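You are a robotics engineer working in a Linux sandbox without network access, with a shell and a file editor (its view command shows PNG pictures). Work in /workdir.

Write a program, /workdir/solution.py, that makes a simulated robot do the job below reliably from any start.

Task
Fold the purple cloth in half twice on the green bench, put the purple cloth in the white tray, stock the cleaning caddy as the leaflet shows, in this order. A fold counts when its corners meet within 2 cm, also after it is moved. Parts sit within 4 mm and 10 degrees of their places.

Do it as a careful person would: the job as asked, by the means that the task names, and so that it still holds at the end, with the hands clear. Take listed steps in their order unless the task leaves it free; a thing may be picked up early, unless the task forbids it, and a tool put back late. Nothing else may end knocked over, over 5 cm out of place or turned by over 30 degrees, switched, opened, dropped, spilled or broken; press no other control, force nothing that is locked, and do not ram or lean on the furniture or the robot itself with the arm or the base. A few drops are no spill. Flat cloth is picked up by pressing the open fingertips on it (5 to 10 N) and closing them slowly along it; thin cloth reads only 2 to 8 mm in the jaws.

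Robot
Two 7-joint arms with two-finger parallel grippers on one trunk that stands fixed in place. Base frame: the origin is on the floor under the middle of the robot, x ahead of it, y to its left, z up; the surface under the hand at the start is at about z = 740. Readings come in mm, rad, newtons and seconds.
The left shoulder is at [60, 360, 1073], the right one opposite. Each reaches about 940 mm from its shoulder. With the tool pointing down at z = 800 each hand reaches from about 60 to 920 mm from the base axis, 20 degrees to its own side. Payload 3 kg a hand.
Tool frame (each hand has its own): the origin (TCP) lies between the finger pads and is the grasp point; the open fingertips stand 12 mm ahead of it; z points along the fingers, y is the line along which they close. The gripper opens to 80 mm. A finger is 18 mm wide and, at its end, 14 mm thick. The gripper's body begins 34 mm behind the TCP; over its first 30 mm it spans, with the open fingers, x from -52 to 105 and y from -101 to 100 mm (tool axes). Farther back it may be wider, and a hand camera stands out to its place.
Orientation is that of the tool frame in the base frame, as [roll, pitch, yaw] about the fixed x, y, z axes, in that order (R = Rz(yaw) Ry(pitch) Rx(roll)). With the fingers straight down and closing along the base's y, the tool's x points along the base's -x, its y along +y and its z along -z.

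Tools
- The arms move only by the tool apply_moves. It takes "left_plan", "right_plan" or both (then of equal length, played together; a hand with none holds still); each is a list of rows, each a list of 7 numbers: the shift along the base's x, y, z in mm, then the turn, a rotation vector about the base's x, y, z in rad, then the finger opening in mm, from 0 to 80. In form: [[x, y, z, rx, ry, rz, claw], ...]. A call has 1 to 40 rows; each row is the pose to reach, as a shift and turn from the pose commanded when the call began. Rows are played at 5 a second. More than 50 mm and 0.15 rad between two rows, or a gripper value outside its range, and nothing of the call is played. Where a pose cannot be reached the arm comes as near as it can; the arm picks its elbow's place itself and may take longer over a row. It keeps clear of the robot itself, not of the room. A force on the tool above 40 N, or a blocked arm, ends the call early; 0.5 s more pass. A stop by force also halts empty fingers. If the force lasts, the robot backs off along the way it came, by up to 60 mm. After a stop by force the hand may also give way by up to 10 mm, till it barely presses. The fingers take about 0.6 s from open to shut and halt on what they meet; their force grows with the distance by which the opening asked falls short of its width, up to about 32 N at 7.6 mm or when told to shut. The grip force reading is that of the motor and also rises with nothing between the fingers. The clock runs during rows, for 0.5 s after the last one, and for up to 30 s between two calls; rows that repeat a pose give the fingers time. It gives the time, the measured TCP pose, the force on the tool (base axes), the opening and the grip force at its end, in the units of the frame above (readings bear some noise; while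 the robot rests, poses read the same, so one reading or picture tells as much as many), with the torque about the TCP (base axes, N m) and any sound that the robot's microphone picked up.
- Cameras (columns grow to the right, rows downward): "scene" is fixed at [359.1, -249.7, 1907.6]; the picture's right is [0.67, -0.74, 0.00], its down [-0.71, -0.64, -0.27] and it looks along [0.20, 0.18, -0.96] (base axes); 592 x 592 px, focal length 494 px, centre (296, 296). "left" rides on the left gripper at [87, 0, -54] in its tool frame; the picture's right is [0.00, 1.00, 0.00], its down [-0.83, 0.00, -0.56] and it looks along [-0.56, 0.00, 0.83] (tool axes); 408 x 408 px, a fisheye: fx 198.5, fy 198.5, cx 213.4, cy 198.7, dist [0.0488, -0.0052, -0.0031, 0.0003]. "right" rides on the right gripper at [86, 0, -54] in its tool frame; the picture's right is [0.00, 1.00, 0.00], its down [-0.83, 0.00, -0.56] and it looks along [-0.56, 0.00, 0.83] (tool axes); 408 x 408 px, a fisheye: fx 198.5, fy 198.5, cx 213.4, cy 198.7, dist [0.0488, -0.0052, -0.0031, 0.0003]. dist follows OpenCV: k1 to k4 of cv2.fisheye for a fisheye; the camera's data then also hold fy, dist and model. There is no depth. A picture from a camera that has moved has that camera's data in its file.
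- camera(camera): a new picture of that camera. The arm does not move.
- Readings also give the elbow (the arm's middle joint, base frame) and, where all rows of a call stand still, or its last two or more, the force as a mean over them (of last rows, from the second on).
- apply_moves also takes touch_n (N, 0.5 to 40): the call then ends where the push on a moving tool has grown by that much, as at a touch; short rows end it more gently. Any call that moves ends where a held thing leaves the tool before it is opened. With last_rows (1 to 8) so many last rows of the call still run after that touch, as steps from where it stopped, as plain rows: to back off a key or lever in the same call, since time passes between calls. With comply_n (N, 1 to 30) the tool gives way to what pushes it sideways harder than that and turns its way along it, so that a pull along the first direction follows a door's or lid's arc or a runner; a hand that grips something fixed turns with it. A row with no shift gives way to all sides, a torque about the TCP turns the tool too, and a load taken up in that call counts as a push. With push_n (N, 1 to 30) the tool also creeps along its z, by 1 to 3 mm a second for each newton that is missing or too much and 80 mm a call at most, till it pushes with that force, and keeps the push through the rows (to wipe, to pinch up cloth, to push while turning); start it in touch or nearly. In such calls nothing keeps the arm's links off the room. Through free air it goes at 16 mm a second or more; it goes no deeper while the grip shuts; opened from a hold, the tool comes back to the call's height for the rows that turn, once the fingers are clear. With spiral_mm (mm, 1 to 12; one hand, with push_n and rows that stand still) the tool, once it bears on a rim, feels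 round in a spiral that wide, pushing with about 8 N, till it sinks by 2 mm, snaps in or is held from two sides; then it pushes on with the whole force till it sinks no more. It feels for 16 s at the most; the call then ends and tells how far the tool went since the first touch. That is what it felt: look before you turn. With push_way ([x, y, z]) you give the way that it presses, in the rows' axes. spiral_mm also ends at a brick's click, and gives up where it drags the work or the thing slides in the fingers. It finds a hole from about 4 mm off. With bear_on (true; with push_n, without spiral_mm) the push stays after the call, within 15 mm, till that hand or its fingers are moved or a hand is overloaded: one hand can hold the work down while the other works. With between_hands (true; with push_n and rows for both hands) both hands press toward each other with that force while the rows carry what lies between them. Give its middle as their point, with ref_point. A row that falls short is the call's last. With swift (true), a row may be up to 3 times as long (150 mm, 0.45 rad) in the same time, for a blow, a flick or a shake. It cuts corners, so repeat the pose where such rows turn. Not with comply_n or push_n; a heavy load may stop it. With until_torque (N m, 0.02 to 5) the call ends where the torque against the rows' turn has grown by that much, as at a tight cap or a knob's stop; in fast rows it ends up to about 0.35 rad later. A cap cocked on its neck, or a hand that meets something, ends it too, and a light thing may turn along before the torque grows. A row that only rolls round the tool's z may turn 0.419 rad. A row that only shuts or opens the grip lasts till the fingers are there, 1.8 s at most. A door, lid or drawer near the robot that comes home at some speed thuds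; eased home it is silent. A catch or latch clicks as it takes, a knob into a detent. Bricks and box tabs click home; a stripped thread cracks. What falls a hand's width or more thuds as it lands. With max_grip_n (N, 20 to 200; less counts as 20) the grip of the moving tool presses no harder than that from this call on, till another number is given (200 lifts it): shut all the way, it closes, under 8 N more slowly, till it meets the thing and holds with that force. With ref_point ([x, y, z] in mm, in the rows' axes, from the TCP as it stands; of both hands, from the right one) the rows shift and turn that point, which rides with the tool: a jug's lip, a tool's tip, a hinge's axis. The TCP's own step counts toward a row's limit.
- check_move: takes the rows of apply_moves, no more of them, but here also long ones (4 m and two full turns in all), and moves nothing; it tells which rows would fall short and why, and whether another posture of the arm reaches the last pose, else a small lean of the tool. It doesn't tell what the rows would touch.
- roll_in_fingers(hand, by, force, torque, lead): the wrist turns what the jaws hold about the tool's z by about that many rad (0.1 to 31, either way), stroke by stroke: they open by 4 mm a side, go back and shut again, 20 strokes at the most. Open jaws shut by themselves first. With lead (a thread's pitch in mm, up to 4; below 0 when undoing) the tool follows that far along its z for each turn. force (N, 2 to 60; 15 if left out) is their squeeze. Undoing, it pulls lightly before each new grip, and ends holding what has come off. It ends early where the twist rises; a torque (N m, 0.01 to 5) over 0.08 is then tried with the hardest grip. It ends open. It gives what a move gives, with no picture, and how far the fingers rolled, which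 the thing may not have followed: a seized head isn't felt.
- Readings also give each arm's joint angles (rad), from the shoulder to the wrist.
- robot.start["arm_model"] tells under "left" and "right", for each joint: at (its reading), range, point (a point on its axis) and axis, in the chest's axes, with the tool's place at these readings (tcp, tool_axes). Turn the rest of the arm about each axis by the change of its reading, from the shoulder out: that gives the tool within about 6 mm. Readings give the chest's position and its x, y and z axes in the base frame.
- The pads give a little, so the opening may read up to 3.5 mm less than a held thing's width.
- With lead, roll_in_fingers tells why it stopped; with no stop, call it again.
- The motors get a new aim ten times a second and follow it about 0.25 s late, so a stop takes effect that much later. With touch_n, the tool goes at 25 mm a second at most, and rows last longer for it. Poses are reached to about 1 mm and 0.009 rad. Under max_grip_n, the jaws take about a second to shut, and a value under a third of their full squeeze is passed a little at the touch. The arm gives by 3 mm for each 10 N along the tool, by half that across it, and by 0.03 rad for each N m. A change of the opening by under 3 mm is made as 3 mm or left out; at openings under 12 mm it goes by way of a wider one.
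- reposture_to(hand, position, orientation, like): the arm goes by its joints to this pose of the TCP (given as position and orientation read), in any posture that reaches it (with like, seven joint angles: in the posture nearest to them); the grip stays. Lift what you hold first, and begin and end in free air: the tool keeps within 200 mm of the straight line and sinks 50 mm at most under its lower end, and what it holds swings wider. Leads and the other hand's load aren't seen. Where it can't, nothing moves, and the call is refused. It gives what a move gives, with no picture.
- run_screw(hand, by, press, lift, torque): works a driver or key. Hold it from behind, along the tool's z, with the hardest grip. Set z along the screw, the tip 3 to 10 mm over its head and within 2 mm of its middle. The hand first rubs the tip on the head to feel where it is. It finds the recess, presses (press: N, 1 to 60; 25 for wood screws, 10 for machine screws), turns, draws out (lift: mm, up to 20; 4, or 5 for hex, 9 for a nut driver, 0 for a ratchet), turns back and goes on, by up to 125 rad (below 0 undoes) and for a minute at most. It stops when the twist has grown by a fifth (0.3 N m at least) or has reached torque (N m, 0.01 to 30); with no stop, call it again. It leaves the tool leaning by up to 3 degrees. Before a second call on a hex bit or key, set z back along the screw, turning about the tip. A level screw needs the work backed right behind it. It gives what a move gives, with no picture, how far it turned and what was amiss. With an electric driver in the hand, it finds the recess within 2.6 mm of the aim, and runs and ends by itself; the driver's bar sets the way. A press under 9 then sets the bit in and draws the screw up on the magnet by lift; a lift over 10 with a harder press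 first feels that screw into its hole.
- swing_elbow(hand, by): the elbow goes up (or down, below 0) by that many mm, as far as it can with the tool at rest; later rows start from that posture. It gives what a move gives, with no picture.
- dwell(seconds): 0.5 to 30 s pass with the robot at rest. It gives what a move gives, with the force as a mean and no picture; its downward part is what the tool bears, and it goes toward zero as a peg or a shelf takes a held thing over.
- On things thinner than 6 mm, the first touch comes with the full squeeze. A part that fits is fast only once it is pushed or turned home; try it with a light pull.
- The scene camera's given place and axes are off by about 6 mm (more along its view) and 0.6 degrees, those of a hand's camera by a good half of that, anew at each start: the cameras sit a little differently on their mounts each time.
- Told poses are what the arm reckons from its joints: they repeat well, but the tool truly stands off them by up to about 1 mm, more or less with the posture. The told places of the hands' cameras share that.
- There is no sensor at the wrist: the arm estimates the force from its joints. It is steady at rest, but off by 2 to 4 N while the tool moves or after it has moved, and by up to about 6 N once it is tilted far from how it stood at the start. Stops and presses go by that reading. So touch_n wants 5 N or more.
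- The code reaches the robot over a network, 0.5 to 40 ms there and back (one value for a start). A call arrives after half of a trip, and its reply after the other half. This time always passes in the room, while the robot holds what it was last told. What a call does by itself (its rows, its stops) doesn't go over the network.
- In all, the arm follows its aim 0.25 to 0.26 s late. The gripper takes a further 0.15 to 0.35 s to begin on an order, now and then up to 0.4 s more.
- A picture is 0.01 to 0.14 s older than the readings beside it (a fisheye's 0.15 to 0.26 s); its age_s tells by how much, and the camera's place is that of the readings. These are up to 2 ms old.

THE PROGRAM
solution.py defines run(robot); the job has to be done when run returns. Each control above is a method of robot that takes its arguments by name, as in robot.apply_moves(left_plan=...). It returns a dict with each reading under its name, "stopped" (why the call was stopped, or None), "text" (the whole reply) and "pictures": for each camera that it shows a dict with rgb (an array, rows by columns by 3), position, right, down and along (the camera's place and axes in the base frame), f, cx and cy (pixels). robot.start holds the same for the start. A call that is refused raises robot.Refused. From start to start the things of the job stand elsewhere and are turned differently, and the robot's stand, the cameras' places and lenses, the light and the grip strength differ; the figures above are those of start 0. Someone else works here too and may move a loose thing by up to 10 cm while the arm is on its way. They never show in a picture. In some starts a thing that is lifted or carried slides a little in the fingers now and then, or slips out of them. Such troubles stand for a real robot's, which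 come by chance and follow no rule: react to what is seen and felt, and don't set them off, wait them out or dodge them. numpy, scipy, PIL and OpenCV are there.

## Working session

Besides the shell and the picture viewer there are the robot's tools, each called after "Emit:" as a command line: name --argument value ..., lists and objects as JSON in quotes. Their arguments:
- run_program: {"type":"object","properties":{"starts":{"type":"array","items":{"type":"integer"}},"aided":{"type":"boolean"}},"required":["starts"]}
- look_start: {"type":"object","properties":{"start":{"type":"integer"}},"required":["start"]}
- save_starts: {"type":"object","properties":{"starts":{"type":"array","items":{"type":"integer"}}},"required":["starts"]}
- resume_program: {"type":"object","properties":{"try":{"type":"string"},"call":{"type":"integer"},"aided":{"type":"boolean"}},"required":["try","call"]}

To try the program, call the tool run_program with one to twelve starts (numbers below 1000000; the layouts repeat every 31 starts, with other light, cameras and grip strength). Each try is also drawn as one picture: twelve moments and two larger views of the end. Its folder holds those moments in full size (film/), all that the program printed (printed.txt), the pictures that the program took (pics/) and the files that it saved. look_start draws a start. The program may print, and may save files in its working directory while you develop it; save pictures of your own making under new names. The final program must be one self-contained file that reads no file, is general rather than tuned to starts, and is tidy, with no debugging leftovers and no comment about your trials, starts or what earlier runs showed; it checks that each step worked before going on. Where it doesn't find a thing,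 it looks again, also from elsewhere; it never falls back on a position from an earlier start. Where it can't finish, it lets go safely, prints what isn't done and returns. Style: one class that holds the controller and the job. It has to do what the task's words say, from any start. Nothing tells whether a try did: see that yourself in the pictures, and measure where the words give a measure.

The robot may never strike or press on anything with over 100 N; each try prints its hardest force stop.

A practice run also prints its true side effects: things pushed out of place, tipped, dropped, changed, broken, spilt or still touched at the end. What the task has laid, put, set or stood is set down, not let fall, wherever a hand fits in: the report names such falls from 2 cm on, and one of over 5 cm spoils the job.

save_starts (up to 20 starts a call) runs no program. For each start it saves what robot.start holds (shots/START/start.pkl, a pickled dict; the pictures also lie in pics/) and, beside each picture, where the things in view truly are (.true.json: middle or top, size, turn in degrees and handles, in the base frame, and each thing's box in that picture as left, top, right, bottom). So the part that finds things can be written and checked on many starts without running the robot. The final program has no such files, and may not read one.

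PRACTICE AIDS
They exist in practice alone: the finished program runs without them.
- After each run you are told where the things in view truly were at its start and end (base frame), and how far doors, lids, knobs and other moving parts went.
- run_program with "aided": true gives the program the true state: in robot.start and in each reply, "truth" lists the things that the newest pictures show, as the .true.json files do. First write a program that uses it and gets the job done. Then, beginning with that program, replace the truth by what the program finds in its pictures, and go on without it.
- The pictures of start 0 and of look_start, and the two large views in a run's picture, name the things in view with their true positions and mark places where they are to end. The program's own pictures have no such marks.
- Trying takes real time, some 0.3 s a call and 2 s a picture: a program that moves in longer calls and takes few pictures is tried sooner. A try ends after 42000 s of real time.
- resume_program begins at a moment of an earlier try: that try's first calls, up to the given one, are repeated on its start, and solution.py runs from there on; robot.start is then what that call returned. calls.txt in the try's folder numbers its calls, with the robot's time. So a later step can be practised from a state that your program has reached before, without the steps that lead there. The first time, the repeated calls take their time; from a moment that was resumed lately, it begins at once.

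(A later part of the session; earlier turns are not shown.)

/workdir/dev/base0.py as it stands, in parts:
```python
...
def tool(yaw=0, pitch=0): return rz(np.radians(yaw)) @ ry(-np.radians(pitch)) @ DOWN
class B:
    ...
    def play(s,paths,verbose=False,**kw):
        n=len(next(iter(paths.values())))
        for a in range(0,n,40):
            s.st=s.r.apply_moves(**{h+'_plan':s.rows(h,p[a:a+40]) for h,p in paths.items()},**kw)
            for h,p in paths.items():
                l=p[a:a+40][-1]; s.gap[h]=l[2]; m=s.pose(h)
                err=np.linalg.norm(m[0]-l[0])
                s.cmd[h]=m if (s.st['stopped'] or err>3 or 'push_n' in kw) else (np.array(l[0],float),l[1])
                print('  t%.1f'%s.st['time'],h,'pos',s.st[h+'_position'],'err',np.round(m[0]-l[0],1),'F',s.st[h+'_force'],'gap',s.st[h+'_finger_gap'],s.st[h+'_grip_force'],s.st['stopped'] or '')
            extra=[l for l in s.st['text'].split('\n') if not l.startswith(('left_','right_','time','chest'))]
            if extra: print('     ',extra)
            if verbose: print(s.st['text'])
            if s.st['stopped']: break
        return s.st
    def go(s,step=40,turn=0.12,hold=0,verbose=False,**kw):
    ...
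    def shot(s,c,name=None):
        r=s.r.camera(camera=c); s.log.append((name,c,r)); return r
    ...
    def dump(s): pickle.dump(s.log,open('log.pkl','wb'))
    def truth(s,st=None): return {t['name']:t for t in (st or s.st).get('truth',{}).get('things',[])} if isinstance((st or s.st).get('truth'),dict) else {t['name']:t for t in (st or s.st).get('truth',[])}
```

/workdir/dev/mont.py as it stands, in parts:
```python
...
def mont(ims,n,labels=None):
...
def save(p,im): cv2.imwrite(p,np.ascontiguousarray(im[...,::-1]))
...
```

```bash
cd /workdir; ls runs/004_start0 runs/004_start0/pics | head -70; cut -c1-260 runs/004_start0/printed.txt; cat runs/004_start0/calls.txt | cut -c1-150 | head -20
```

```text
runs/004_start0:
calls.txt
film
film.png
log.pkl
pics
printed.txt
solution.py

runs/004_start0/pics:
000_left.json
000_left.png
000_right.json
000_right.png
000_scene.json
000_scene.png
002_scene.json
002_scene.png
004_left.json
004_left.png
006_left.json
006_left.png
009_left.json
009_left.png
012_left.json
012_left.png
015_left.json
015_left.png
018_left.json
018_left.png
/workdir/runs/004_start0 ['.link', 'solution.py', 'printed.txt', 'pics'] True
[{'name': 'purple cloth', 'centre': [683.0, -84.0, 741.0], 'corners': [[891.0, -219.0, 741.0], [823.0, 120.0, 741.0], [472.0, 55.0, 741.0], [542.0, -293.0, 741.0]], 'top_z': 750.0, 'own_corners': [[472.0, 55.0, 741.0], [542.0, -293.0, 741.0], [891.0, -219.0, 7
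  t3.1 left pos [560.2, 288.1, 999.8] err [ 0.2  0.1 -0.2] F [-0.3, -0.8, -0.2] gap 80.0 0.0 
  t3.1 right pos [400.6, -448.8, 1050.1] err [0.6 1.2 0.1] F [-0.6, -0.4, 0.0] gap 80.0 0.1 
      ["left joints allow a turn about the tool's z of: [3.665, -1.92]", "right joints allow a turn about the tool's z of: [3.316, -4.363]"]
time: 3.1
left_position: [560.2, 288.1, 999.8]
left_orientation: [3.141, 0.0, -3.141]
left_force: [-0.3, -0.8, -0.2]
left_wrist_torque: [0.45, -0.08, 0.04]
left_finger_gap: 80.0
left_grip_force: 0.0
left_joint angles: [0.051, -0.037, 0.093, 2.311, 0.005, 0.869, 0.138]
left_elbow: [130.0, 349.0, 1391.9]
right_position: [400.6, -448.8, 1050.1]
right_orientation: [3.142, 0.0, 3.141]
right_force: [-0.6, -0.4, 0.0]
right_wrist_torque: [-0.01, -0.16, 0.18]
right_finger_gap: 80.0
right_grip_force: 0.1
right_joint angles: [0.056, -0.62, -0.298, 2.693, -0.199, 1.056, -0.091]
right_elbow: [-58.1, -390.8, 1376.1]
left joints allow a turn about the tool's z of: [3.665, -1.92]
right joints allow a turn about the tool's z of: [3.316, -4.363]
chest position: [0.0, -0.2, 1072.9]
chest axes: [[1.0, 0.0, 0.0], [0.0, 1.0, 0.0], [0.0, 0.0, 1.0]]
dict_keys(['stopped', 'text', 'time', 'left_position', 'left_orientation', 'left_force', 'left_wrist_torque', 'left_finger_gap', 'left_grip_force', 'left_joint angles', 'left_elbow', 'right_position', 'right_orientation', 'right_force', 'right_wrist_torque', '
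  t5.5 left pos [779.9, 330.7, 1000.4] err [-0.1  0.7  0.4] F [0.7, -0.3, -0.8] gap 80.0 0.1 
      ["left joints allow a turn about the tool's z of: [4.363, -2.618]"]
  t6.8 left pos [779.9, 200.8, 1000.7] err [-0.1  0.8  0.7] F [-0.9, -0.7, -0.6] gap 80.0 0.1 
      ["left joints allow a turn about the tool's z of: [4.538, -2.443]"]
  t8.2 left pos [780.1, 70.3, 1000.0] err [0.1 0.3 0. ] F [1.4, -1.8, -0.8] gap 80.0 0.1 
      ["left joints allow a turn about the tool's z of: [4.712, -2.094]"]
  t11.1 left pos [560.5, 287.4, 999.7] err [ 0.5 -0.6 -0.3] F [0.0, -0.8, -0.3] gap 80.0 0.1 
      ["left joints allow a turn about the tool's z of: [3.665, -1.92]"]
  t12.4 left pos [560.4, 287.3, 850.5] err [ 0.4 -0.7  0.5] F [-0.7, -1.1, 0.7] gap 80.0 0.1 
      ["left joints allow a turn about the tool's z of: [4.363, -2.094]"]
  t13.5 left pos [530.8, 287.3, 830.2] err [ 0.8 -0.7  0.2] F [0.9, -1.0, -0.7] gap 80.0 0.0 
      ["left joints allow a turn about the tool's z of: [4.538, -2.618]"]
  t14.6 left pos [531.0, 287.5, 949.9] err [ 1.  -0.5 -0.1] F [-0.5, -1.4, -3.4] gap 80.0 0.0 
      ["left joints allow a turn about the tool's z of: [3.665, -1.92]"]
  t16.9 left pos [699.5, 288.4, 930.7] err [-0.5  0.4  0.7] F [-1.2, -0.8, -1.6] gap 80.0 0.0 
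      ["left joints allow a turn about the tool's z of: [4.363, -2.443]"]
left [823, 120, 750] 0 {'stopped': None, 'text': 'every row is in reach', 'every row is in reach': '', 'truth': [{'name': 'purple cloth', 'centre': [683.0, -84.0, 741.0], 'corners': [[891.0, -219.0, 741.0], [823.0, 120.0, 741.0], [472.0, 55.0, 741.0], [542.0, 
left [823, 120, 750] 10 {'stopped': None, 'text': 'every row is in reach', 'every row is in reach': '', 'truth': [{'name': 'purple cloth', 'centre': [683.0, -84.0, 741.0], 'corners': [[891.0, -219.0, 741.0], [823.0, 120.0, 741.0], [472.0, 55.0, 741.0], [542.0,
left [823, 120, 750] 20 {'stopped': None, 'text': 'every row is in reach', 'every row is in reach': '', 'truth': [{'name': 'purple cloth', 'centre': [683.0, -84.0, 741.0], 'corners': [[891.0, -219.0, 741.0], [823.0, 120.0, 741.0], [472.0, 55.0, 741.0], [542.0,
left [850, 60, 750] 0 {'stopped': None, 'text': 'left hand would fall short: row 1 (row 1: the arm is stretched; short by 62.0 mm and 0.0 rad; no clear posture reaches the last pose from here)', 'left hand would fall short': 'row 1 (row 1: the arm is stretched
left [850, 60, 750] 10 {'stopped': None, 'text': 'left hand would fall short: row 1 (row 1: the arm is stretched; short by 24.0 mm and 0.017 rad; no clear posture reaches the last pose from here)', 'left hand would fall short': 'row 1 (row 1: the arm is stretc
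left [850, 60, 750] 20 {'stopped': None, 'text': 'every row is in reach', 'every row is in reach': '', 'truth': [{'name': 'purple cloth', 'centre': [683.0, -84.0, 741.0], 'corners': [[891.0, -219.0, 741.0], [823.0, 120.0, 741.0], [472.0, 55.0, 741.0], [542.0, 
left [880, 300, 750] 0 {'stopped': None, 'text': 'left hand would fall short: row 1 (row 1: the arm is stretched; short by 29.0 mm and 0.0 rad; no clear posture reaches the last pose from here)', 'left hand would fall short': 'row 1 (row 1: the arm is stretche
left [880, 300, 750] 10 {'stopped': None, 'text': 'every row is in reach', 'every row is in reach': '', 'truth': [{'name': 'purple cloth', 'centre': [683.0, -84.0, 741.0], 'corners': [[891.0, -219.0, 741.0], [823.0, 120.0, 741.0], [472.0, 55.0, 741.0], [542.0,
left [880, 300, 750] 20 {'stopped': None, 'text': 'every row is in reach', 'every row is in reach': '', 'truth': [{'name': 'purple cloth', 'centre': [683.0, -84.0, 741.0], 'corners': [[891.0, -219.0, 741.0], [823.0, 120.0, 741.0], [472.0, 55.0, 741.0], [542.0,
right [891, -219, 750] 0 {'stopped': None, 'text': 'right hand would fall short: row 1 (row 1: the arm is stretched; short by 50.0 mm and 0.0 rad; no clear posture reaches the last pose from here)', 'right hand would fall short': 'row 1 (row 1: the arm is stre
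right [891, -219, 750] 10 {'stopped': None, 'text': 'right hand would fall short: row 1 (row 1: the arm is stretched; short by 17.0 mm and 0.0 rad; no clear posture reaches the last pose from here)', 'right hand would fall short': 'row 1 (row 1: the arm is str
right [891, -219, 750] 20 {'stopped': None, 'text': 'every row is in reach', 'every row is in reach': '', 'truth': [{'name': 'purple cloth', 'centre': [683.0, -84.0, 741.0], 'corners': [[891.0, -219.0, 741.0], [823.0, 120.0, 741.0], [472.0, 55.0, 741.0], [542.
right [870, -219, 750] 0 {'stopped': None, 'text': 'right hand would fall short: row 1 (row 1: the arm is stretched; short by 28.0 mm and 0.0 rad; no clear posture reaches the last pose from here)', 'right hand would fall short': 'row 1 (row 1: the arm is stre
right [870, -219, 750] 10 {'stopped': None, 'text': 'every row is in reach', 'every row is in reach': '', 'truth': [{'name': 'purple cloth', 'centre': [683.0, -84.0, 741.0], 'corners': [[891.0, -219.0, 741.0], [823.0, 120.0, 741.0], [472.0, 55.0, 741.0], [542.
right [870, -219, 750] 20 {'stopped': None, 'text': 'every row is in reach', 'every row is in reach': '', 'truth': [{'name': 'purple cloth', 'centre': [683.0, -84.0, 741.0], 'corners': [[891.0, -219.0, 741.0], [823.0, 120.0, 741.0], [472.0, 55.0, 741.0], [542.
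right [850, -219, 750] 0 {'stopped': None, 'text': 'right hand would fall short: row 1 (row 1: the arm is stretched; short by 6.0 mm and 0.0 rad; no clear posture reaches the last pose from here; it does with the tool turned by [0.367, -0.367, 0.0] rad about t
right [850, -219, 750] 10 {'stopped': None, 'text': 'every row is in reach', 'every row is in reach': '', 'truth': [{'name': 'purple cloth', 'centre': [683.0, -84.0, 741.0], 'corners': [[891.0, -219.0, 741.0], [823.0, 120.0, 741.0], [472.0, 55.0, 741.0], [542.
right [850, -219, 750] 20 {'stopped': None, 'text': 'every row is in reach', 'every row is in reach': '', 'truth': [{'name': 'purple cloth', 'centre': [683.0, -84.0, 741.0], 'corners': [[891.0, -219.0, 741.0], [823.0, 120.0, 741.0], [472.0, 55.0, 741.0], [542.
1 3.1 s apply_moves
2 3.1 s camera
3 5.5 s apply_moves
4 5.5 s camera
5 6.8 s apply_moves
6 6.8 s camera
7 8.2 s apply_moves
8 8.2 s camera
9 11.1 s apply_moves
10 12.4 s apply_moves
11 12.4 s camera
12 13.5 s apply_moves
13 13.5 s camera
14 14.6 s apply_moves
15 16.9 s apply_moves
16 16.9 s camera
17 16.9 s check_move
18 16.9 s check_move
19 16.9 s check_move
20 16.9 s check_move
```

```bash
cd /workdir; cat > dev/cam.py <<'E'
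import numpy as np,cv2,json
def load(path):
    d=json.load(open(path[:-4]+'.json')); d={k:(np.array(v) if isinstance(v,list) else v) for k,v in d.items()}
    d['rgb']=cv2.imread(path)[...,::-1].copy(); return d
def project(p,X):
    d=np.asarray(X,float)-p['position']; x,y,z=d@p['right'],d@p['down'],d@p['along']
    if 'dist' in p:
        r=np.hypot(x,y)+1e-9; t=np.arctan2(r,z); k=p['dist']; t2=t*t
        td=t*(1+t2*(k[0]+t2*(k[1]+t2*(k[2]+t2*k[3]))))
        return np.stack([p['cx']+p['f']*td*x/r,p['cy']+p['fy']*td*y/r],-1)
    return np.stack([p['cx']+p['f']*x/z,p['cy']+p['f']*y/z],-1)
def rect(p,o,u,v,w,h,s=1.0,interp=cv2.INTER_CUBIC):
    a,b=np.meshgrid(np.arange(int(w*s))/s,np.arange(int(h*s))/s)
    X=np.asarray(o,float)+a[...,None]*np.asarray(u)+b[...,None]*np.asarray(v)
    m=project(p,X).astype(np.float32)
    return cv2.remap(p['rgb'],m[...,0],m[...,1],interp)
E
python3 - <<'E'
import sys; sys.path.insert(0,'dev')
from cam import *; from mont import *
ims=[cv2.resize(load(f'runs/004_start0/pics/{n}_left.png')['rgb'][::-1,::-1],None,fx=1.6,fy=1.6,interpolation=cv2.INTER_CUBIC) for n in ['004','006','009','012','015','018'] ] if 0 else None
import glob
fs=sorted(glob.glob('runs/004_start0/pics/*_left.png'))[1:]
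ims=[cv2.resize(load(f)['rgb'][::-1,::-1],None,fx=1.6,fy=1.6,interpolation=cv2.INTER_CUBIC) for f in fs]
save('view/a.png',mont(ims,3,[f[-12:-4] for f in fs]))
E
```

```text
(no output)
```

View /workdir/view/a.png

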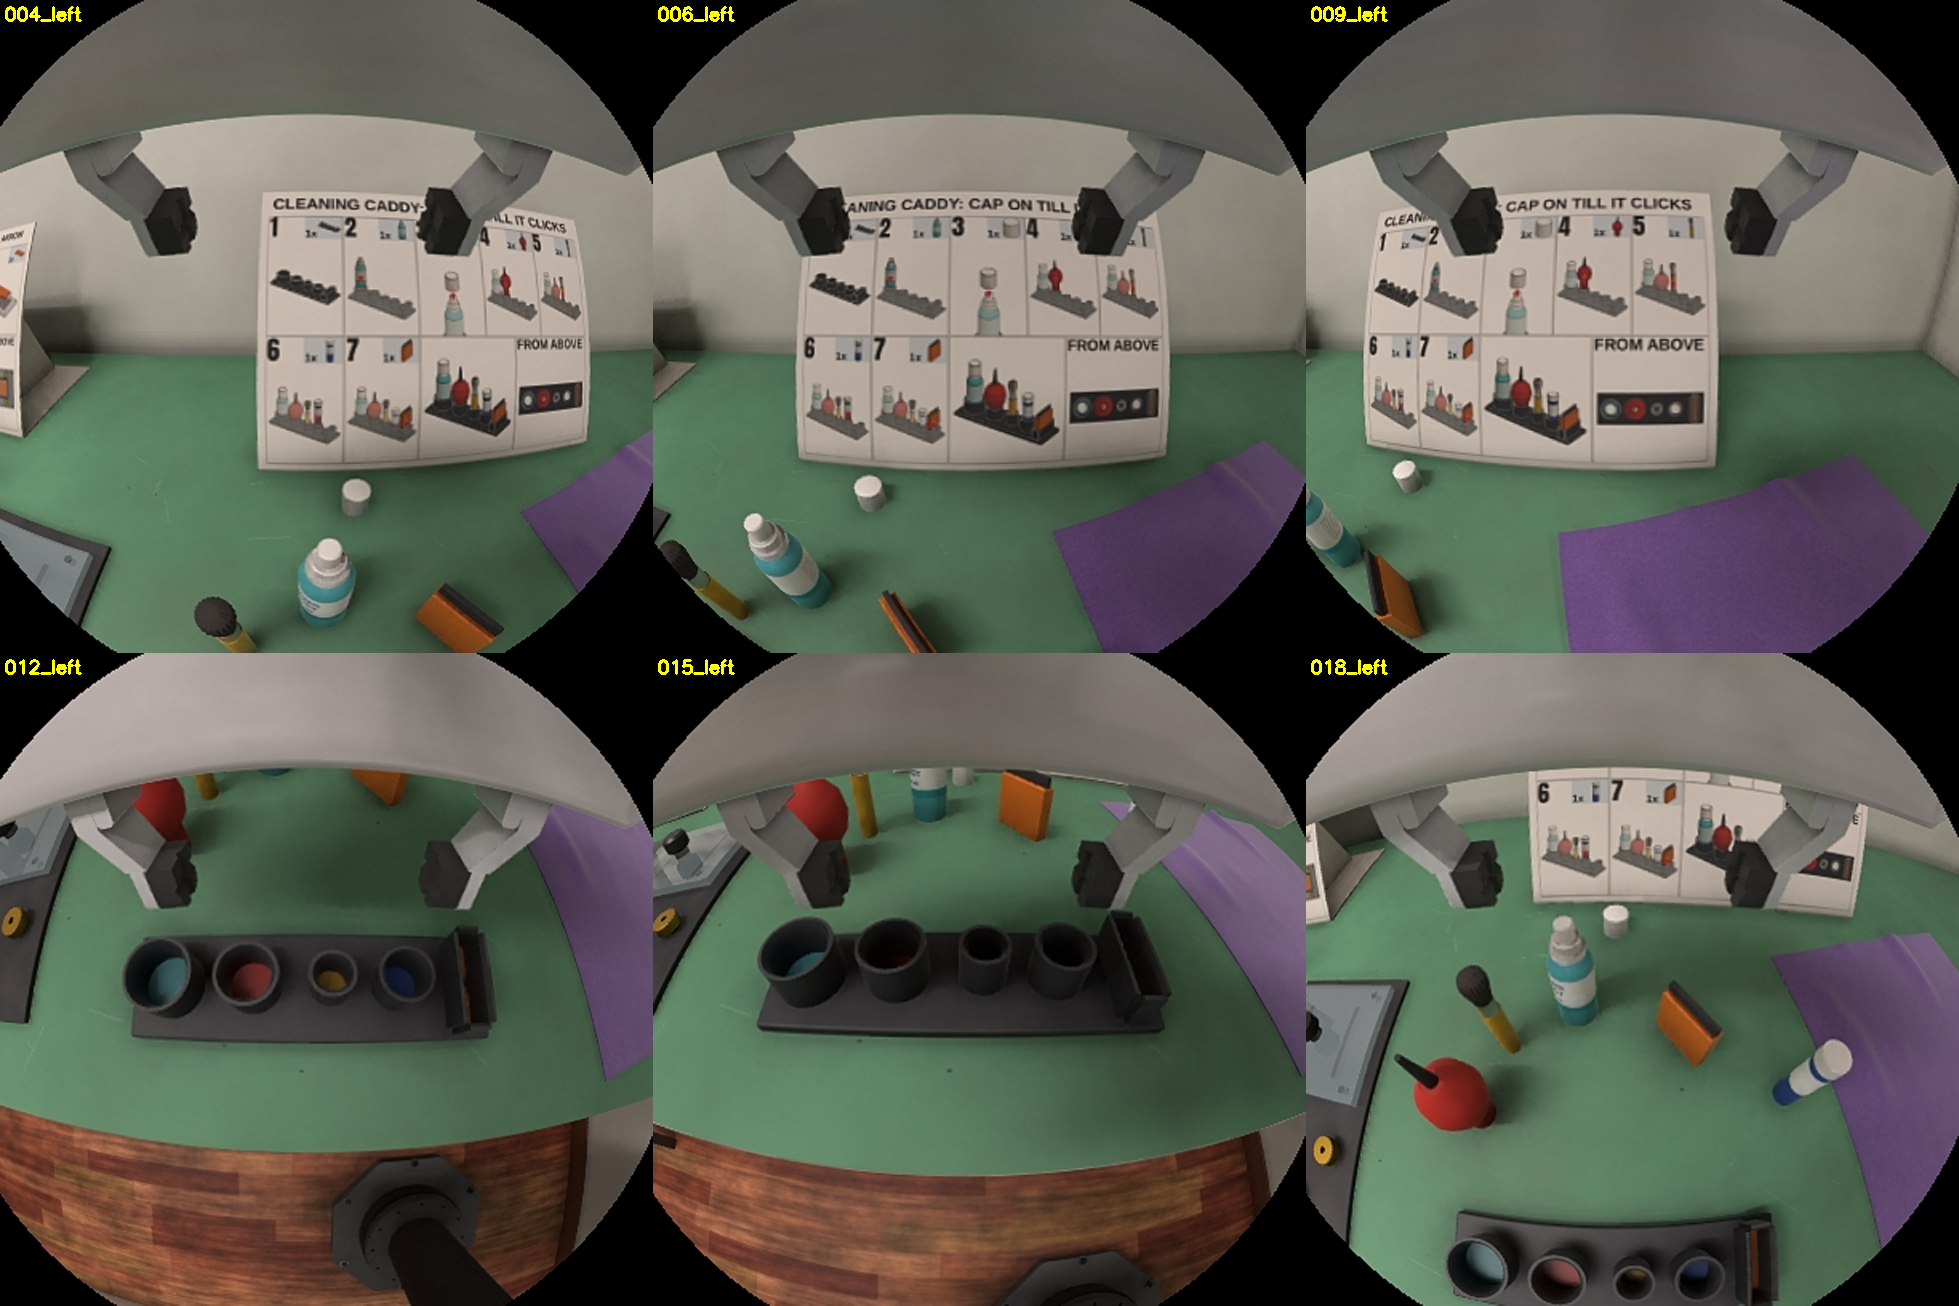

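```bash
cd /workdir; cat >> dev/base0.py <<'E'
    def corners(s,tag=''):
        c=np.array(s.truth()['purple cloth']['own_corners']); t=s.truth()['purple cloth']
        print('CORNERS',tag,c.astype(int).tolist(),'top',t['top_z'],'open',t['lies_open']); return c
    def pinch(s,hands,g,force=7,n=8,verbose=False):
        s.play({h:[(s.cmd[h][0],s.cmd[h][1],g)]*4 for h in hands},push_n=force,verbose=verbose)
        s.play({h:[(s.cmd[h][0],s.cmd[h][1],x) for x in list(np.linspace(g,0,n+1)[1:])+[0,0]] for h in hands},push_n=force,verbose=verbose)
def unit(v): v=np.asarray(v,float); return v/np.linalg.norm(v)
def at(p,z): return np.array([p[0],p[1],z],float)
E
sed -i "s/if not l.startswith(('left_','right_','time','chest'))/if not l.startswith(('left_','right_','time','chest','left joints','right joints'))/" dev/base0.py
cat > dev/e2.py <<'E'
def run(robot):
    b=B(robot)
    NL,NR,FR,FL=b.corners()
    u=unit(FL-NL+FR-NR); v=unit(NL-NR); yaw=np.degrees(np.arctan2(u[1],u[0]))
    pl=NL+u*22-v*25; pr=NR+u*8+v*25
    g=40
    b.go(left=(at(pl,950),tool(yaw-90),g),right=(at(pr,950),tool(yaw+90),g))
    b.go(left=(at(pl,760),),right=(at(pr,760),))
    b.shot('left');b.shot('right')
    b.pinch(['left','right'],g,verbose=True); b.corners()
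    b.shot('left');b.shot('right')
    b.go(left=(at(pl+u*10,800),),right=(at(pr+u*10,800),),step=15); b.corners()
    b.shot('left');b.shot('right')
    b.go(left=(at(pl+u*150,900),),right=(at(pr+u*150,900),),step=20); b.corners()
    b.shot('left');b.shot('right');b.shot('scene')
    b.dump()
E
cat dev/base0.py dev/e2.py > solution.py
```

```text
(no output)
```

Emit:
run_program --starts '[0]' --aided true

```text
start 0: the program ran to its end; ended at 20 s after 15 calls; force stops 0; side effects: sc cloth is still touched; picture: runs/005_start0/film.png
truly, at the start (base frame, mm): purple cloth middle [683.0, -84.0, 741.0], its own corners [[472.0, 55.0, 741.0], [542.0, -293.0, 741.0], [891.0, -219.0, 741.0], [823.0, 120.0, 741.0]], 100% lying open; green bench top [797.0, 283.0, 740.0], turned -90.0 degrees; tray top [625.0, -454.0, 744.0], turned -109.0 degrees; teal mister middle [757.0, 320.0, 794.0], turned -142.0 degrees; red dust blower middle [660.0, 394.0, 799.0], turned 12.0 degrees; yellow lens brush middle [721.0, 376.0, 792.0], turned -72.0 degrees; blue swab tube middle [675.0, 146.0, 781.0], turned 41.0 degrees; orange squeegee middle [726.0, 232.0, 771.0], turned -53.0 degrees; white mister cap middle [857.0, 288.0, 753.0], turned 81.0 degrees; cleaning caddy middle [547.0, 288.0, 757.0], turned -90.0 degrees; brass thumb nut middle [599.0, 538.0, 753.0], turned -90.0 degrees; brass thumb nut middle [547.0, 578.0, 753.0], turned -90.0 degrees
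truly, at the end (base frame, mm): purple cloth middle [712.0, -87.0, 779.0], its own corners [[642.0, 85.0, 895.0], [693.0, -251.0, 881.0], [869.0, -242.0, 741.0], [812.0, 107.0, 741.0]], 56% lying open; green bench top [797.0, 283.0, 740.0], turned -90.0 degrees; tray top [625.0, -454.0, 744.0], turned -109.0 degrees; teal mister middle [757.0, 320.0, 794.0], turned -142.0 degrees; red dust blower middle [660.0, 394.0, 799.0], turned 12.0 degrees; yellow lens brush middle [721.0, 376.0, 792.0], turned -72.0 degrees; blue swab tube middle [675.0, 146.0, 781.0], turned 41.0 degrees; orange squeegee middle [726.0, 232.0, 771.0], turned -53.0 degrees; white mister cap middle [857.0, 288.0, 753.0], turned 81.0 degrees; white tray middle [625.0, -454.0, 755.0], turned -109.0 degrees; cleaning caddy middle [547.0, 288.0, 757.0], turned -90.0 degrees; leaflet middle [994.0, 174.0, 873.0], turned -90.0 degrees
2
left_grip_force: 0.3
left_joint angles: [0.429, 0.602, 0.178, 2.178, -0.272, 0.382, -0.539]
left_elbow: [277.0, 243.9, 1287.0]
right_position: [545.1, -266.5, 753.3]
right_orientation: [-3.136, -0.002, -1.375]
right_force: [-1.4, -0.8, 6.3]
right_mean force: [-0.68, -0.81, 3.06]
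right_wrist_torque: [-0.06, -0.24, 0.17]
right_finger_gap: 39.8
right_grip_force: 0.0
right_joint angles: [0.246, 0.51, -0.042, 2.368, 0.075, 0.26, -1.63]
right_elbow: [280.0, -308.1, 1309.1]
left joints allow a turn about the tool's z of: [3.665, -3.491]
right joints allow a turn about the tool's z of: [4.363, -2.793]
chest position: [-0.3, -0.1, 1072.9]
chest axes: [[1.0, 0.0, 0.0003], [0.0, 1.0, -0.0001], [-0.0003, 0.0001, 1.0]]
  t16.1 left pos [499.5, 33.8, 753.9] err [ 0.4 -0.8  0.1] F [1.0, -2.8, 7.1] gap 1.2 31.8 
  t16.1 right pos [544.9, -265.7, 755.7] err [-0.2  0.8  2.4] F [-0.4, 0.3, 7.3] gap 7.8 13.7 
time: 16.1
left_position: [499.5, 33.8, 753.9]
left_orientation: [3.135, 0.005, 1.763]
left_force: [1.0, -2.8, 7.1]
left_mean force: [-0.15, -2.1, 7.05]
left_wrist_torque: [0.31, -0.09, -0.07]
left_finger_gap: 1.2
left_grip_force: 31.8
left_joint angles: [0.431, 0.602, 0.176, 2.182, -0.279, 0.372, -0.539]
left_elbow: [277.0, 243.9, 1287.0]
right_position: [544.9, -265.7, 755.7]
right_orientation: [-3.14, 0.0, -1.368]
right_force: [-0.4, 0.3, 7.3]
right_mean force: [-0.15, 0.16, 7.41]
right_wrist_torque: [0.07, -0.04, 0.16]
right_finger_gap: 7.8
right_grip_force: 13.7
right_joint angles: [0.241, 0.501, -0.037, 2.37, 0.072, 0.269, -1.634]
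right_elbow: [278.0, -309.9, 1311.0]
left joints allow a turn about the tool's z of: [3.665, -3.491]
right joints allow a turn about the tool's z of: [4.363, -2.793]
chest position: [-0.3, -0.2, 1072.9]
chest axes: [[1.0, 0.0, 0.0003], [0.0, 1.0, 0.0], [-0.0003, 0.0, 1.0]]
CORNERS  [[496, 54, 749], [544, -286, 749], [870, -239, 741], [813, 110, 741]] top 761.0 open 0.95
  t17.9 left pos [507.4, 37.7, 796.5] err [-0.9  1.  -3.5] F [0.1, -2.0, -2.9] gap 1.2 32.1 
  t17.9 right pos [554.4, -265.7, 798.0] err [-0.3 -0.7 -2. ] F [-0.9, 0.5, -0.2] gap 2.3 32.6 
CORNERS  [[504, 58, 792], [556, -278, 782], [869, -242, 741], [812, 107, 741]] top 797.0 open 0.92
  t20.2 left pos [645.4, 64.5, 900.0] err [-0.2  0.5  0. ] F [-0.9, -2.7, -0.8] gap 1.2 32.3 
  t20.2 right pos [691.3, -238.2, 897.2] err [-0.7 -0.5 -2.8] F [-0.7, 0.0, -0.2] gap 2.3 31.9 
CORNERS  [[642, 85, 895], [693, -251, 881], [869, -242, 741], [812, 107, 741]] top 896.0 open 0.56
```

```bash
cd /workdir; grep -E "^  t|CORN" runs/005_start0/printed.txt; cat > dev/show.py <<'E'
import sys,glob; sys.path.insert(0,'/workdir/dev')
from cam import *; from mont import *
def show(run,pat='*',n=4,sc=1.0,out='view/a.png',sel=None):
    fs=[f for f in sorted(glob.glob(f'{run}/pics/{pat}.png')) if '/000_' not in f]
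    if sel: fs=eval('fs['+sel+']')
    ims=[]
    for f in fs:
        im=load(f)['rgb']
        if 'scene' not in f: im=im[::-1,::-1]
        ims.append(cv2.resize(im,(int(408*sc),)*2,interpolation=cv2.INTER_CUBIC))
    save(out,mont(ims,n,[f.split('/')[-1][:-4] for f in fs]))
if __name__=='__main__':
    a=sys.argv[1:]+[None]*5
    show(a[0],a[1] or '*',int(a[2] or 4),float(a[3] or 1),sel=a[4])
E
python3 dev/show.py runs/005_start0 '*' 3 1.2
```

```text
CORNERS  [[472, 55, 741], [542, -293, 741], [891, -219, 741], [823, 120, 741]] top 750.0 open 1.0
  t3.7 left pos [498.7, 34.3, 950.1] err [ 0.2 -0.5  0.1] F [0.9, -2.0, 0.5] gap 40.2 0.1 
  t3.7 right pos [545.6, -266.7, 950.4] err [0.7 0.2 0.4] F [0.5, 0.1, -0.1] gap 40.2 0.1 
  t5.2 left pos [497.9, 34.5, 760.1] err [-0.6 -0.3  0.1] F [-1.0, -1.2, -1.0] gap 40.2 0.1 
  t5.2 right pos [544.5, -266.8, 760.8] err [-0.4  0.1  0.8] F [-0.3, -1.0, 0.6] gap 40.2 0.1 
  t6.6 left pos [499.1, 34.6, 753.8] err [ 0.6 -0.2 -6.2] F [-3.5, 0.2, 8.5] gap 40.2 0.3 
  t6.6 right pos [545.1, -266.5, 753.3] err [ 0.2  0.4 -6.7] F [-1.4, -0.8, 6.3] gap 39.8 0.0 
  t16.1 left pos [499.5, 33.8, 753.9] err [ 0.4 -0.8  0.1] F [1.0, -2.8, 7.1] gap 1.2 31.8 
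  t16.1 right pos [544.9, -265.7, 755.7] err [-0.2  0.8  2.4] F [-0.4, 0.3, 7.3] gap 7.8 13.7 
CORNERS  [[496, 54, 749], [544, -286, 749], [870, -239, 741], [813, 110, 741]] top 761.0 open 0.95
  t17.9 left pos [507.4, 37.7, 796.5] err [-0.9  1.  -3.5] F [0.1, -2.0, -2.9] gap 1.2 32.1 
  t17.9 right pos [554.4, -265.7, 798.0] err [-0.3 -0.7 -2. ] F [-0.9, 0.5, -0.2] gap 2.3 32.6 
CORNERS  [[504, 58, 792], [556, -278, 782], [869, -242, 741], [812, 107, 741]] top 797.0 open 0.92
  t20.2 left pos [645.4, 64.5, 900.0] err [-0.2  0.5  0. ] F [-0.9, -2.7, -0.8] gap 1.2 32.3 
  t20.2 right pos [691.3, -238.2, 897.2] err [-0.7 -0.5 -2.8] F [-0.7, 0.0, -0.2] gap 2.3 31.9 
CORNERS  [[642, 85, 895], [693, -251, 881], [869, -242, 741], [812, 107, 741]] top 896.0 open 0.56
```

View /workdir/view/a.png

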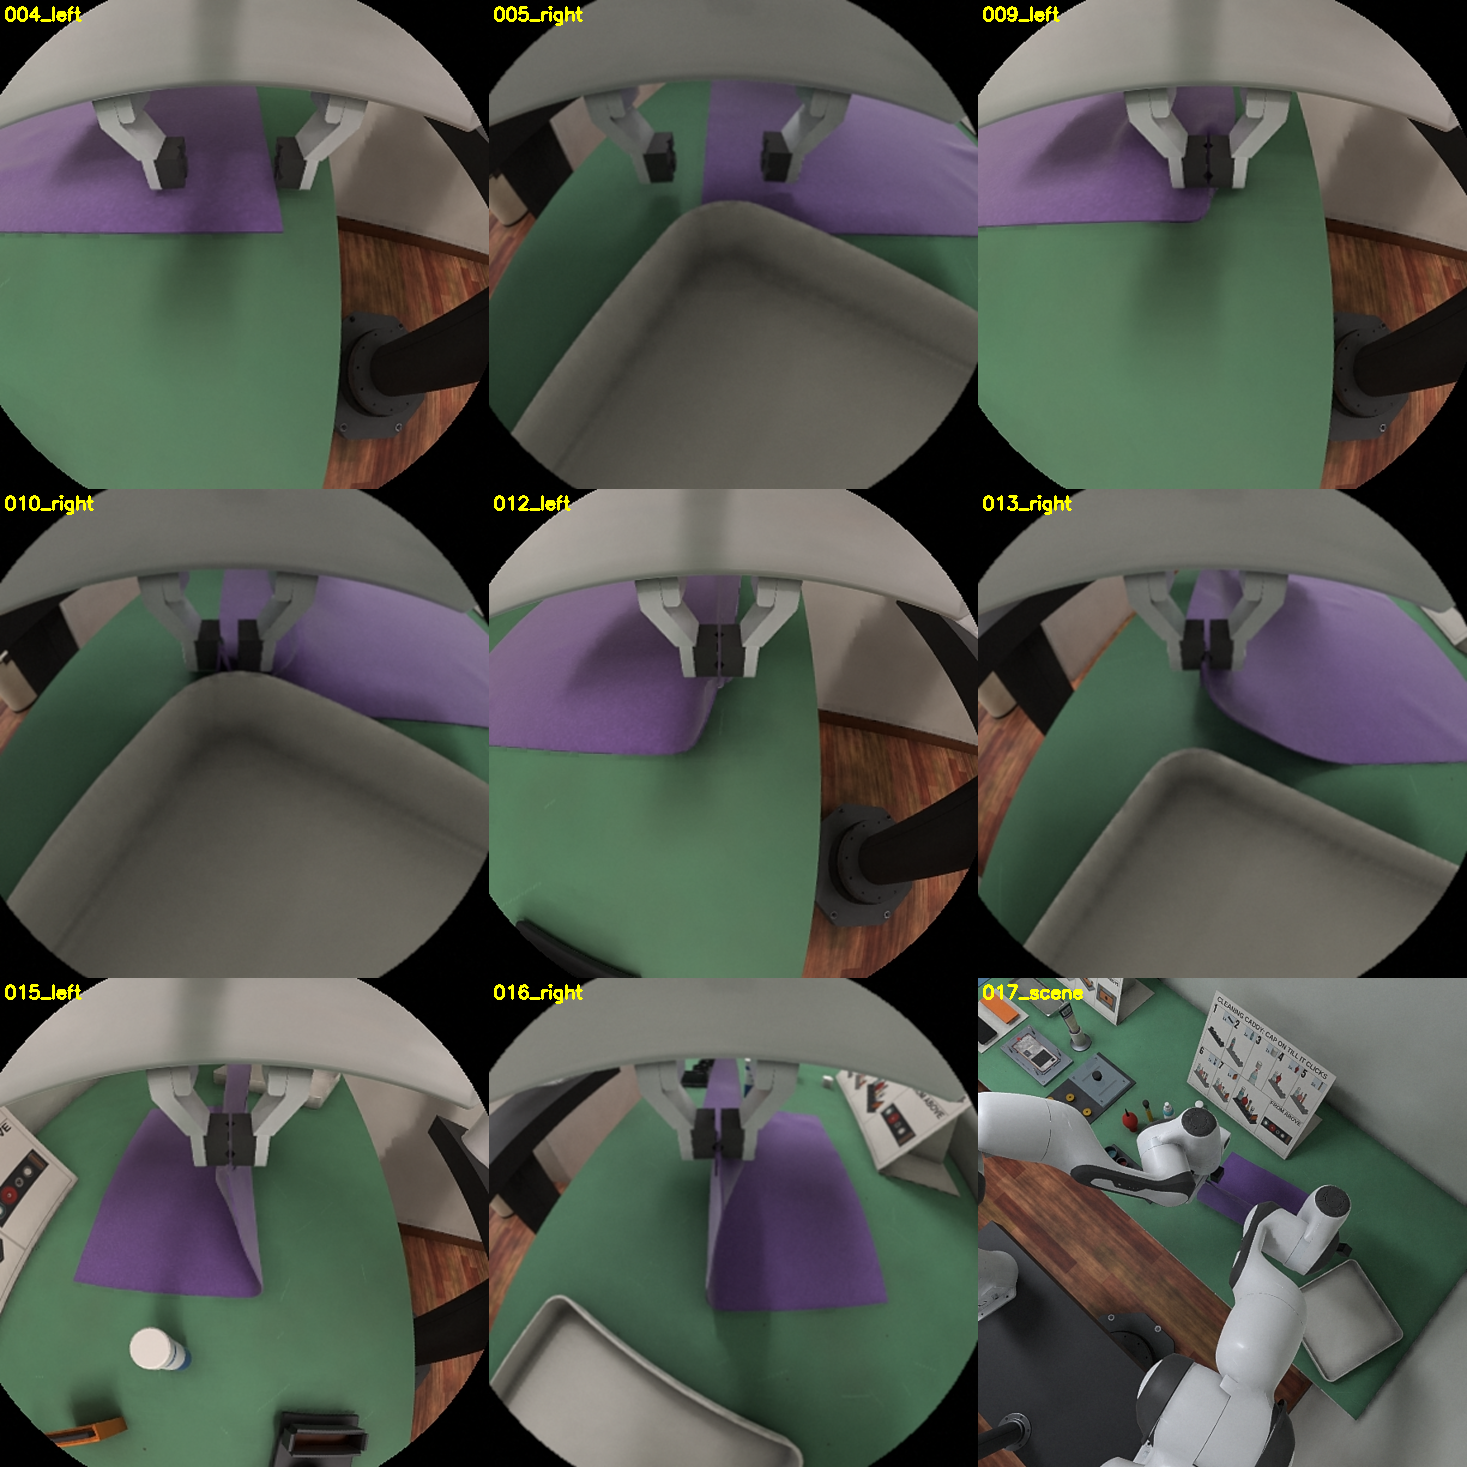

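View /workdir/runs/005_start0/film.png

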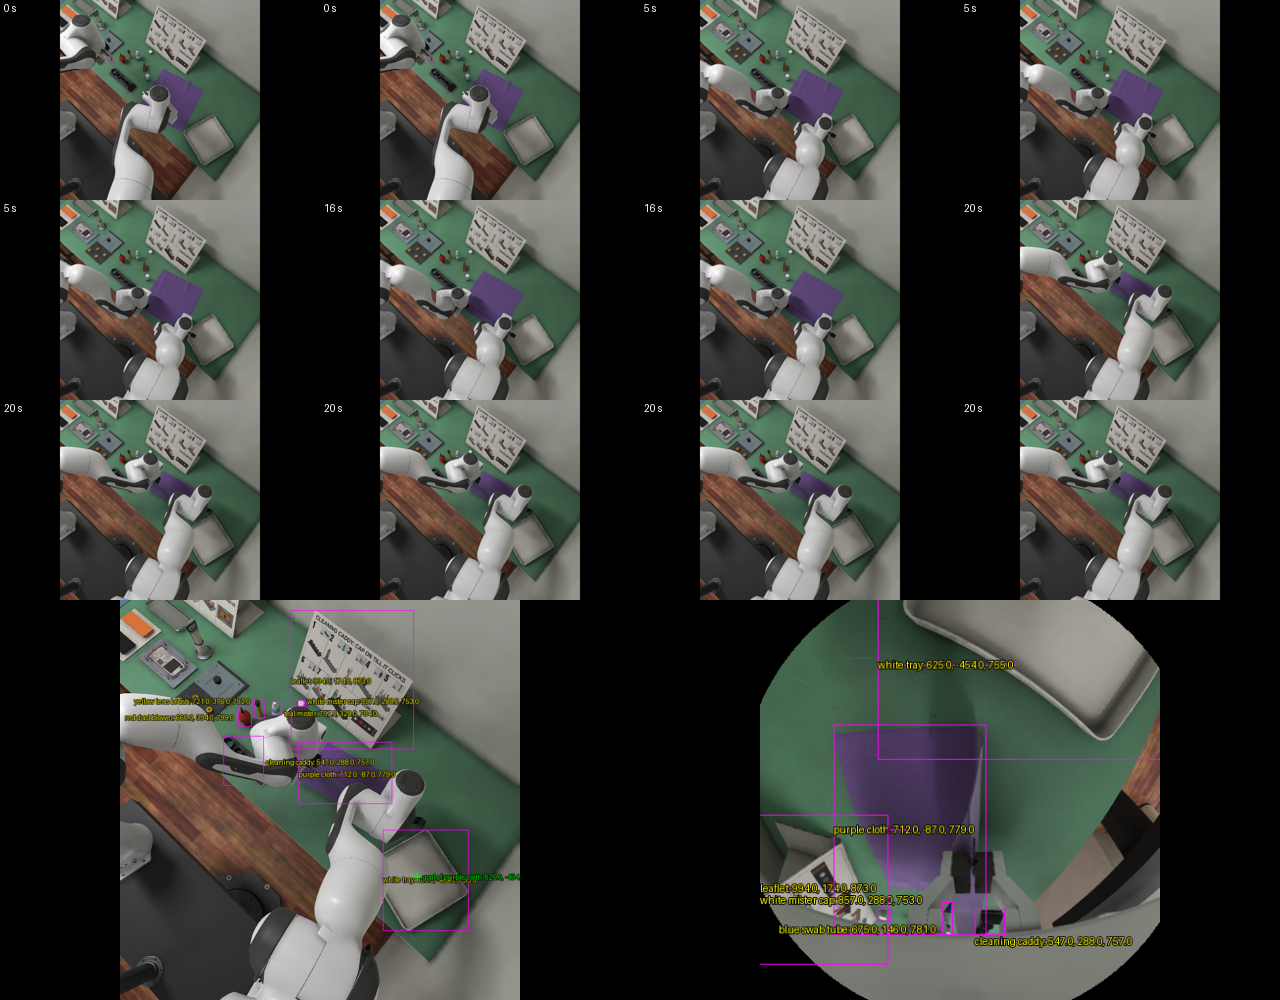

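```bash
cd /workdir; cat > dev/e3.py <<'E'
def run(robot):
    b=B(robot); b.gap={'left':0,'right':0}
    NL,NR,FR,FL=b.corners()
    pl,pr=b.cmd['left'][0].copy(),b.cmd['right'][0].copy()
    u=np.array([np.cos(0.2),np.sin(0.2),0])
    # drag back so that the far edge is within reach
    b.go(left=(at(pl-u*190,915),),right=(at(pr-u*190,915),),step=15); NL,NR,FR,FL=b.corners()
    b.shot('left');b.shot('right')
    u=unit(np.cross(FL-FR,[0,0,1])); v=unit(FL-FR)
    mid=(FL+FR)/2; w=np.linalg.norm(pl-pr)
    l0,r0=b.cmd['left'][0].copy(),b.cmd['right'][0].copy()
    tl=mid+v*w/2-u*30; tr=mid-v*w/2-u*25
    P={'left':[],'right':[]}
    for t in np.linspace(0,1,21)[1:]:
        for h,a,e in (('left',l0,tl),('right',r0,tr)):
            s_=min(1,t*1.05); p=a+(e-a)*np.sin(s_*np.pi/2); p[2]=762+(a[2]-762)*np.cos(t*np.pi/2)
            P[h].append((p,b.cmd[h][1],0))
    b.play(P); b.corners()
    b.shot('left');b.shot('right')
    b.go(left=(None,None,20),right=(None,None,20),hold=2); b.corners()
    b.shot('left');b.shot('right')
    b.go(left=(b.cmd['left'][0]+[0,0,60],),right=(b.cmd['right'][0]+[0,0,60],),step=10); b.corners()
    b.shot('left');b.shot('right')
    b.go(left=([450,500,1050],tool(0)),right=([500,-100,1000],tool(0))); b.corners()
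    b.shot('right');b.shot('scene')
E
cat dev/base0.py dev/e3.py > solution.py
```

```text
(no output)
```

Emit:
resume_program --try "005_start0" --call 12 --aided true

```text
start 0: the program ran to its end; ended at 35 s after 15 calls; force stops 0; side effects: none; picture: runs/006_start0/film.png
truly, at the start (base frame, mm): purple cloth middle [683.0, -84.0, 741.0], its own corners [[472.0, 55.0, 741.0], [542.0, -293.0, 741.0], [891.0, -219.0, 741.0], [823.0, 120.0, 741.0]], 100% lying open; green bench top [797.0, 283.0, 740.0], turned -90.0 degrees; tray top [625.0, -454.0, 744.0], turned -109.0 degrees; teal mister middle [757.0, 320.0, 794.0], turned -142.0 degrees; red dust blower middle [660.0, 394.0, 799.0], turned 12.0 degrees; yellow lens brush middle [721.0, 376.0, 792.0], turned -72.0 degrees; blue swab tube middle [675.0, 146.0, 781.0], turned 41.0 degrees; orange squeegee middle [726.0, 232.0, 771.0], turned -53.0 degrees; white mister cap middle [857.0, 288.0, 753.0], turned 81.0 degrees; cleaning caddy middle [547.0, 288.0, 757.0], turned -90.0 degrees; brass thumb nut middle [599.0, 538.0, 753.0], turned -90.0 degrees; brass thumb nut middle [547.0, 578.0, 753.0], turned -90.0 degrees
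truly, at the end (base frame, mm): purple cloth middle [656.0, -120.0, 742.0], its own corners [[681.0, 50.0, 760.0], [718.0, -281.0, 751.0], [746.0, -288.0, 741.0], [707.0, 65.0, 741.0]], 47% lying open; green bench top [797.0, 283.0, 740.0], turned -90.0 degrees; tray top [625.0, -454.0, 744.0], turned -109.0 degrees; teal mister middle [757.0, 320.0, 794.0], turned -142.0 degrees; red dust blower middle [660.0, 394.0, 799.0], turned 12.0 degrees; yellow lens brush middle [721.0, 376.0, 792.0], turned -72.0 degrees; blue swab tube middle [675.0, 146.0, 781.0], turned 41.0 degrees; orange squeegee middle [726.0, 232.0, 771.0], turned -53.0 degrees; white mister cap middle [857.0, 288.0, 753.0], turned 81.0 degrees; brass thumb nut middle [547.0, 578.0, 753.0], turned -90.0 degrees; brass thumb nut middle [599.0, 538.0, 753.0], turned -90.0 degrees; brass thumb nut middle [547.0, 658.0, 753.0], turned -90.0 degrees; brass thumb nut middle [599.0, 618.0, 753.0], turned -90.0 degrees; clamp rest middle [652.0, 598.0, 746.0], turned -90.0 degrees; cleaning caddy middle [547.0, 288.0, 757.0], turned -90.0 degrees; clear press plate middle [707.0, 598.0, 770.0], turned -90.0 degrees
CORNERS  [[642, 85, 895], [693, -251, 881], [869, -242, 741], [812, 107, 741]] top 896.0 open 0.56
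  t23.3 left pos [459.2, 26.5, 914.5] err [-0.2 -0.2 -0.5] F [1.5, 0.2, -1.5] gap 1.2 31.8 
  t23.3 right pos [506.1, -276.3, 915.0] err [ 0.8 -0.4  0. ] F [0.5, -1.3, 0.5] gap 2.3 32.2 
CORNERS  [[456, 47, 910], [508, -289, 899], [745, -284, 741], [710, 65, 741]] top 914.0 open 0.72
  t27.8 left pos [683.7, 38.5, 769.8] err [ 1.3 -1.3  7.8] F [-1.4, -0.9, 12.5] gap 1.2 31.6 
  t27.8 right pos [718.7, -264.3, 764.8] err [ 0.8 -0.   2.8] F [0.6, 0.5, 3.0] gap 2.3 31.7 
CORNERS  [[680, 59, 766], [721, -277, 749], [747, -285, 741], [707, 65, 741]] top 766.0 open 0.46
  t30.1 left pos [683.9, 38.6, 769.7] err [ 0.2  0.1 -0.1] F [-0.2, -0.4, -0.8] gap 20.3 0.0 
  t30.1 right pos [717.6, -264.7, 762.7] err [-0.3 -0.4  0.7] F [0.0, 0.3, -0.2] gap 20.3 0.0 
CORNERS  [[676, 48, 757], [709, -274, 748], [746, -289, 741], [707, 65, 741]] top 760.0 open 0.47
  t31.9 left pos [681.9, 39.5, 821.7] err [-1.8  1.  -8.1] F [-0.2, -2.4, -4.2] gap 20.3 0.0 
  t31.9 right pos [718.3, -265.2, 822.6] err [ 0.4 -0.9  0.6] F [-0.6, -0.1, -0.3] gap 20.3 0.1 
CORNERS  [[681, 50, 760], [718, -281, 751], [746, -288, 741], [707, 65, 741]] top 763.0 open 0.47
  t35.4 left pos [450.3, 500.1, 1050.9] err [0.3 0.1 0.9] F [1.1, -2.8, -0.8] gap 20.3 0.1 
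  t35.4 right pos [500.3, -100.9, 1000.6] err [ 0.3 -0.9  0.6] F [-0.5, -0.3, 0.1] gap 20.3 0.0 
CORNERS  [[681, 50, 760], [718, -281, 751], [746, -288, 741], [707, 65, 741]] top 763.0 open 0.47
```

```bash
cd /workdir; python3 dev/show.py runs/006_start0 '*' 4 1.1
```

```text
(no output)
```

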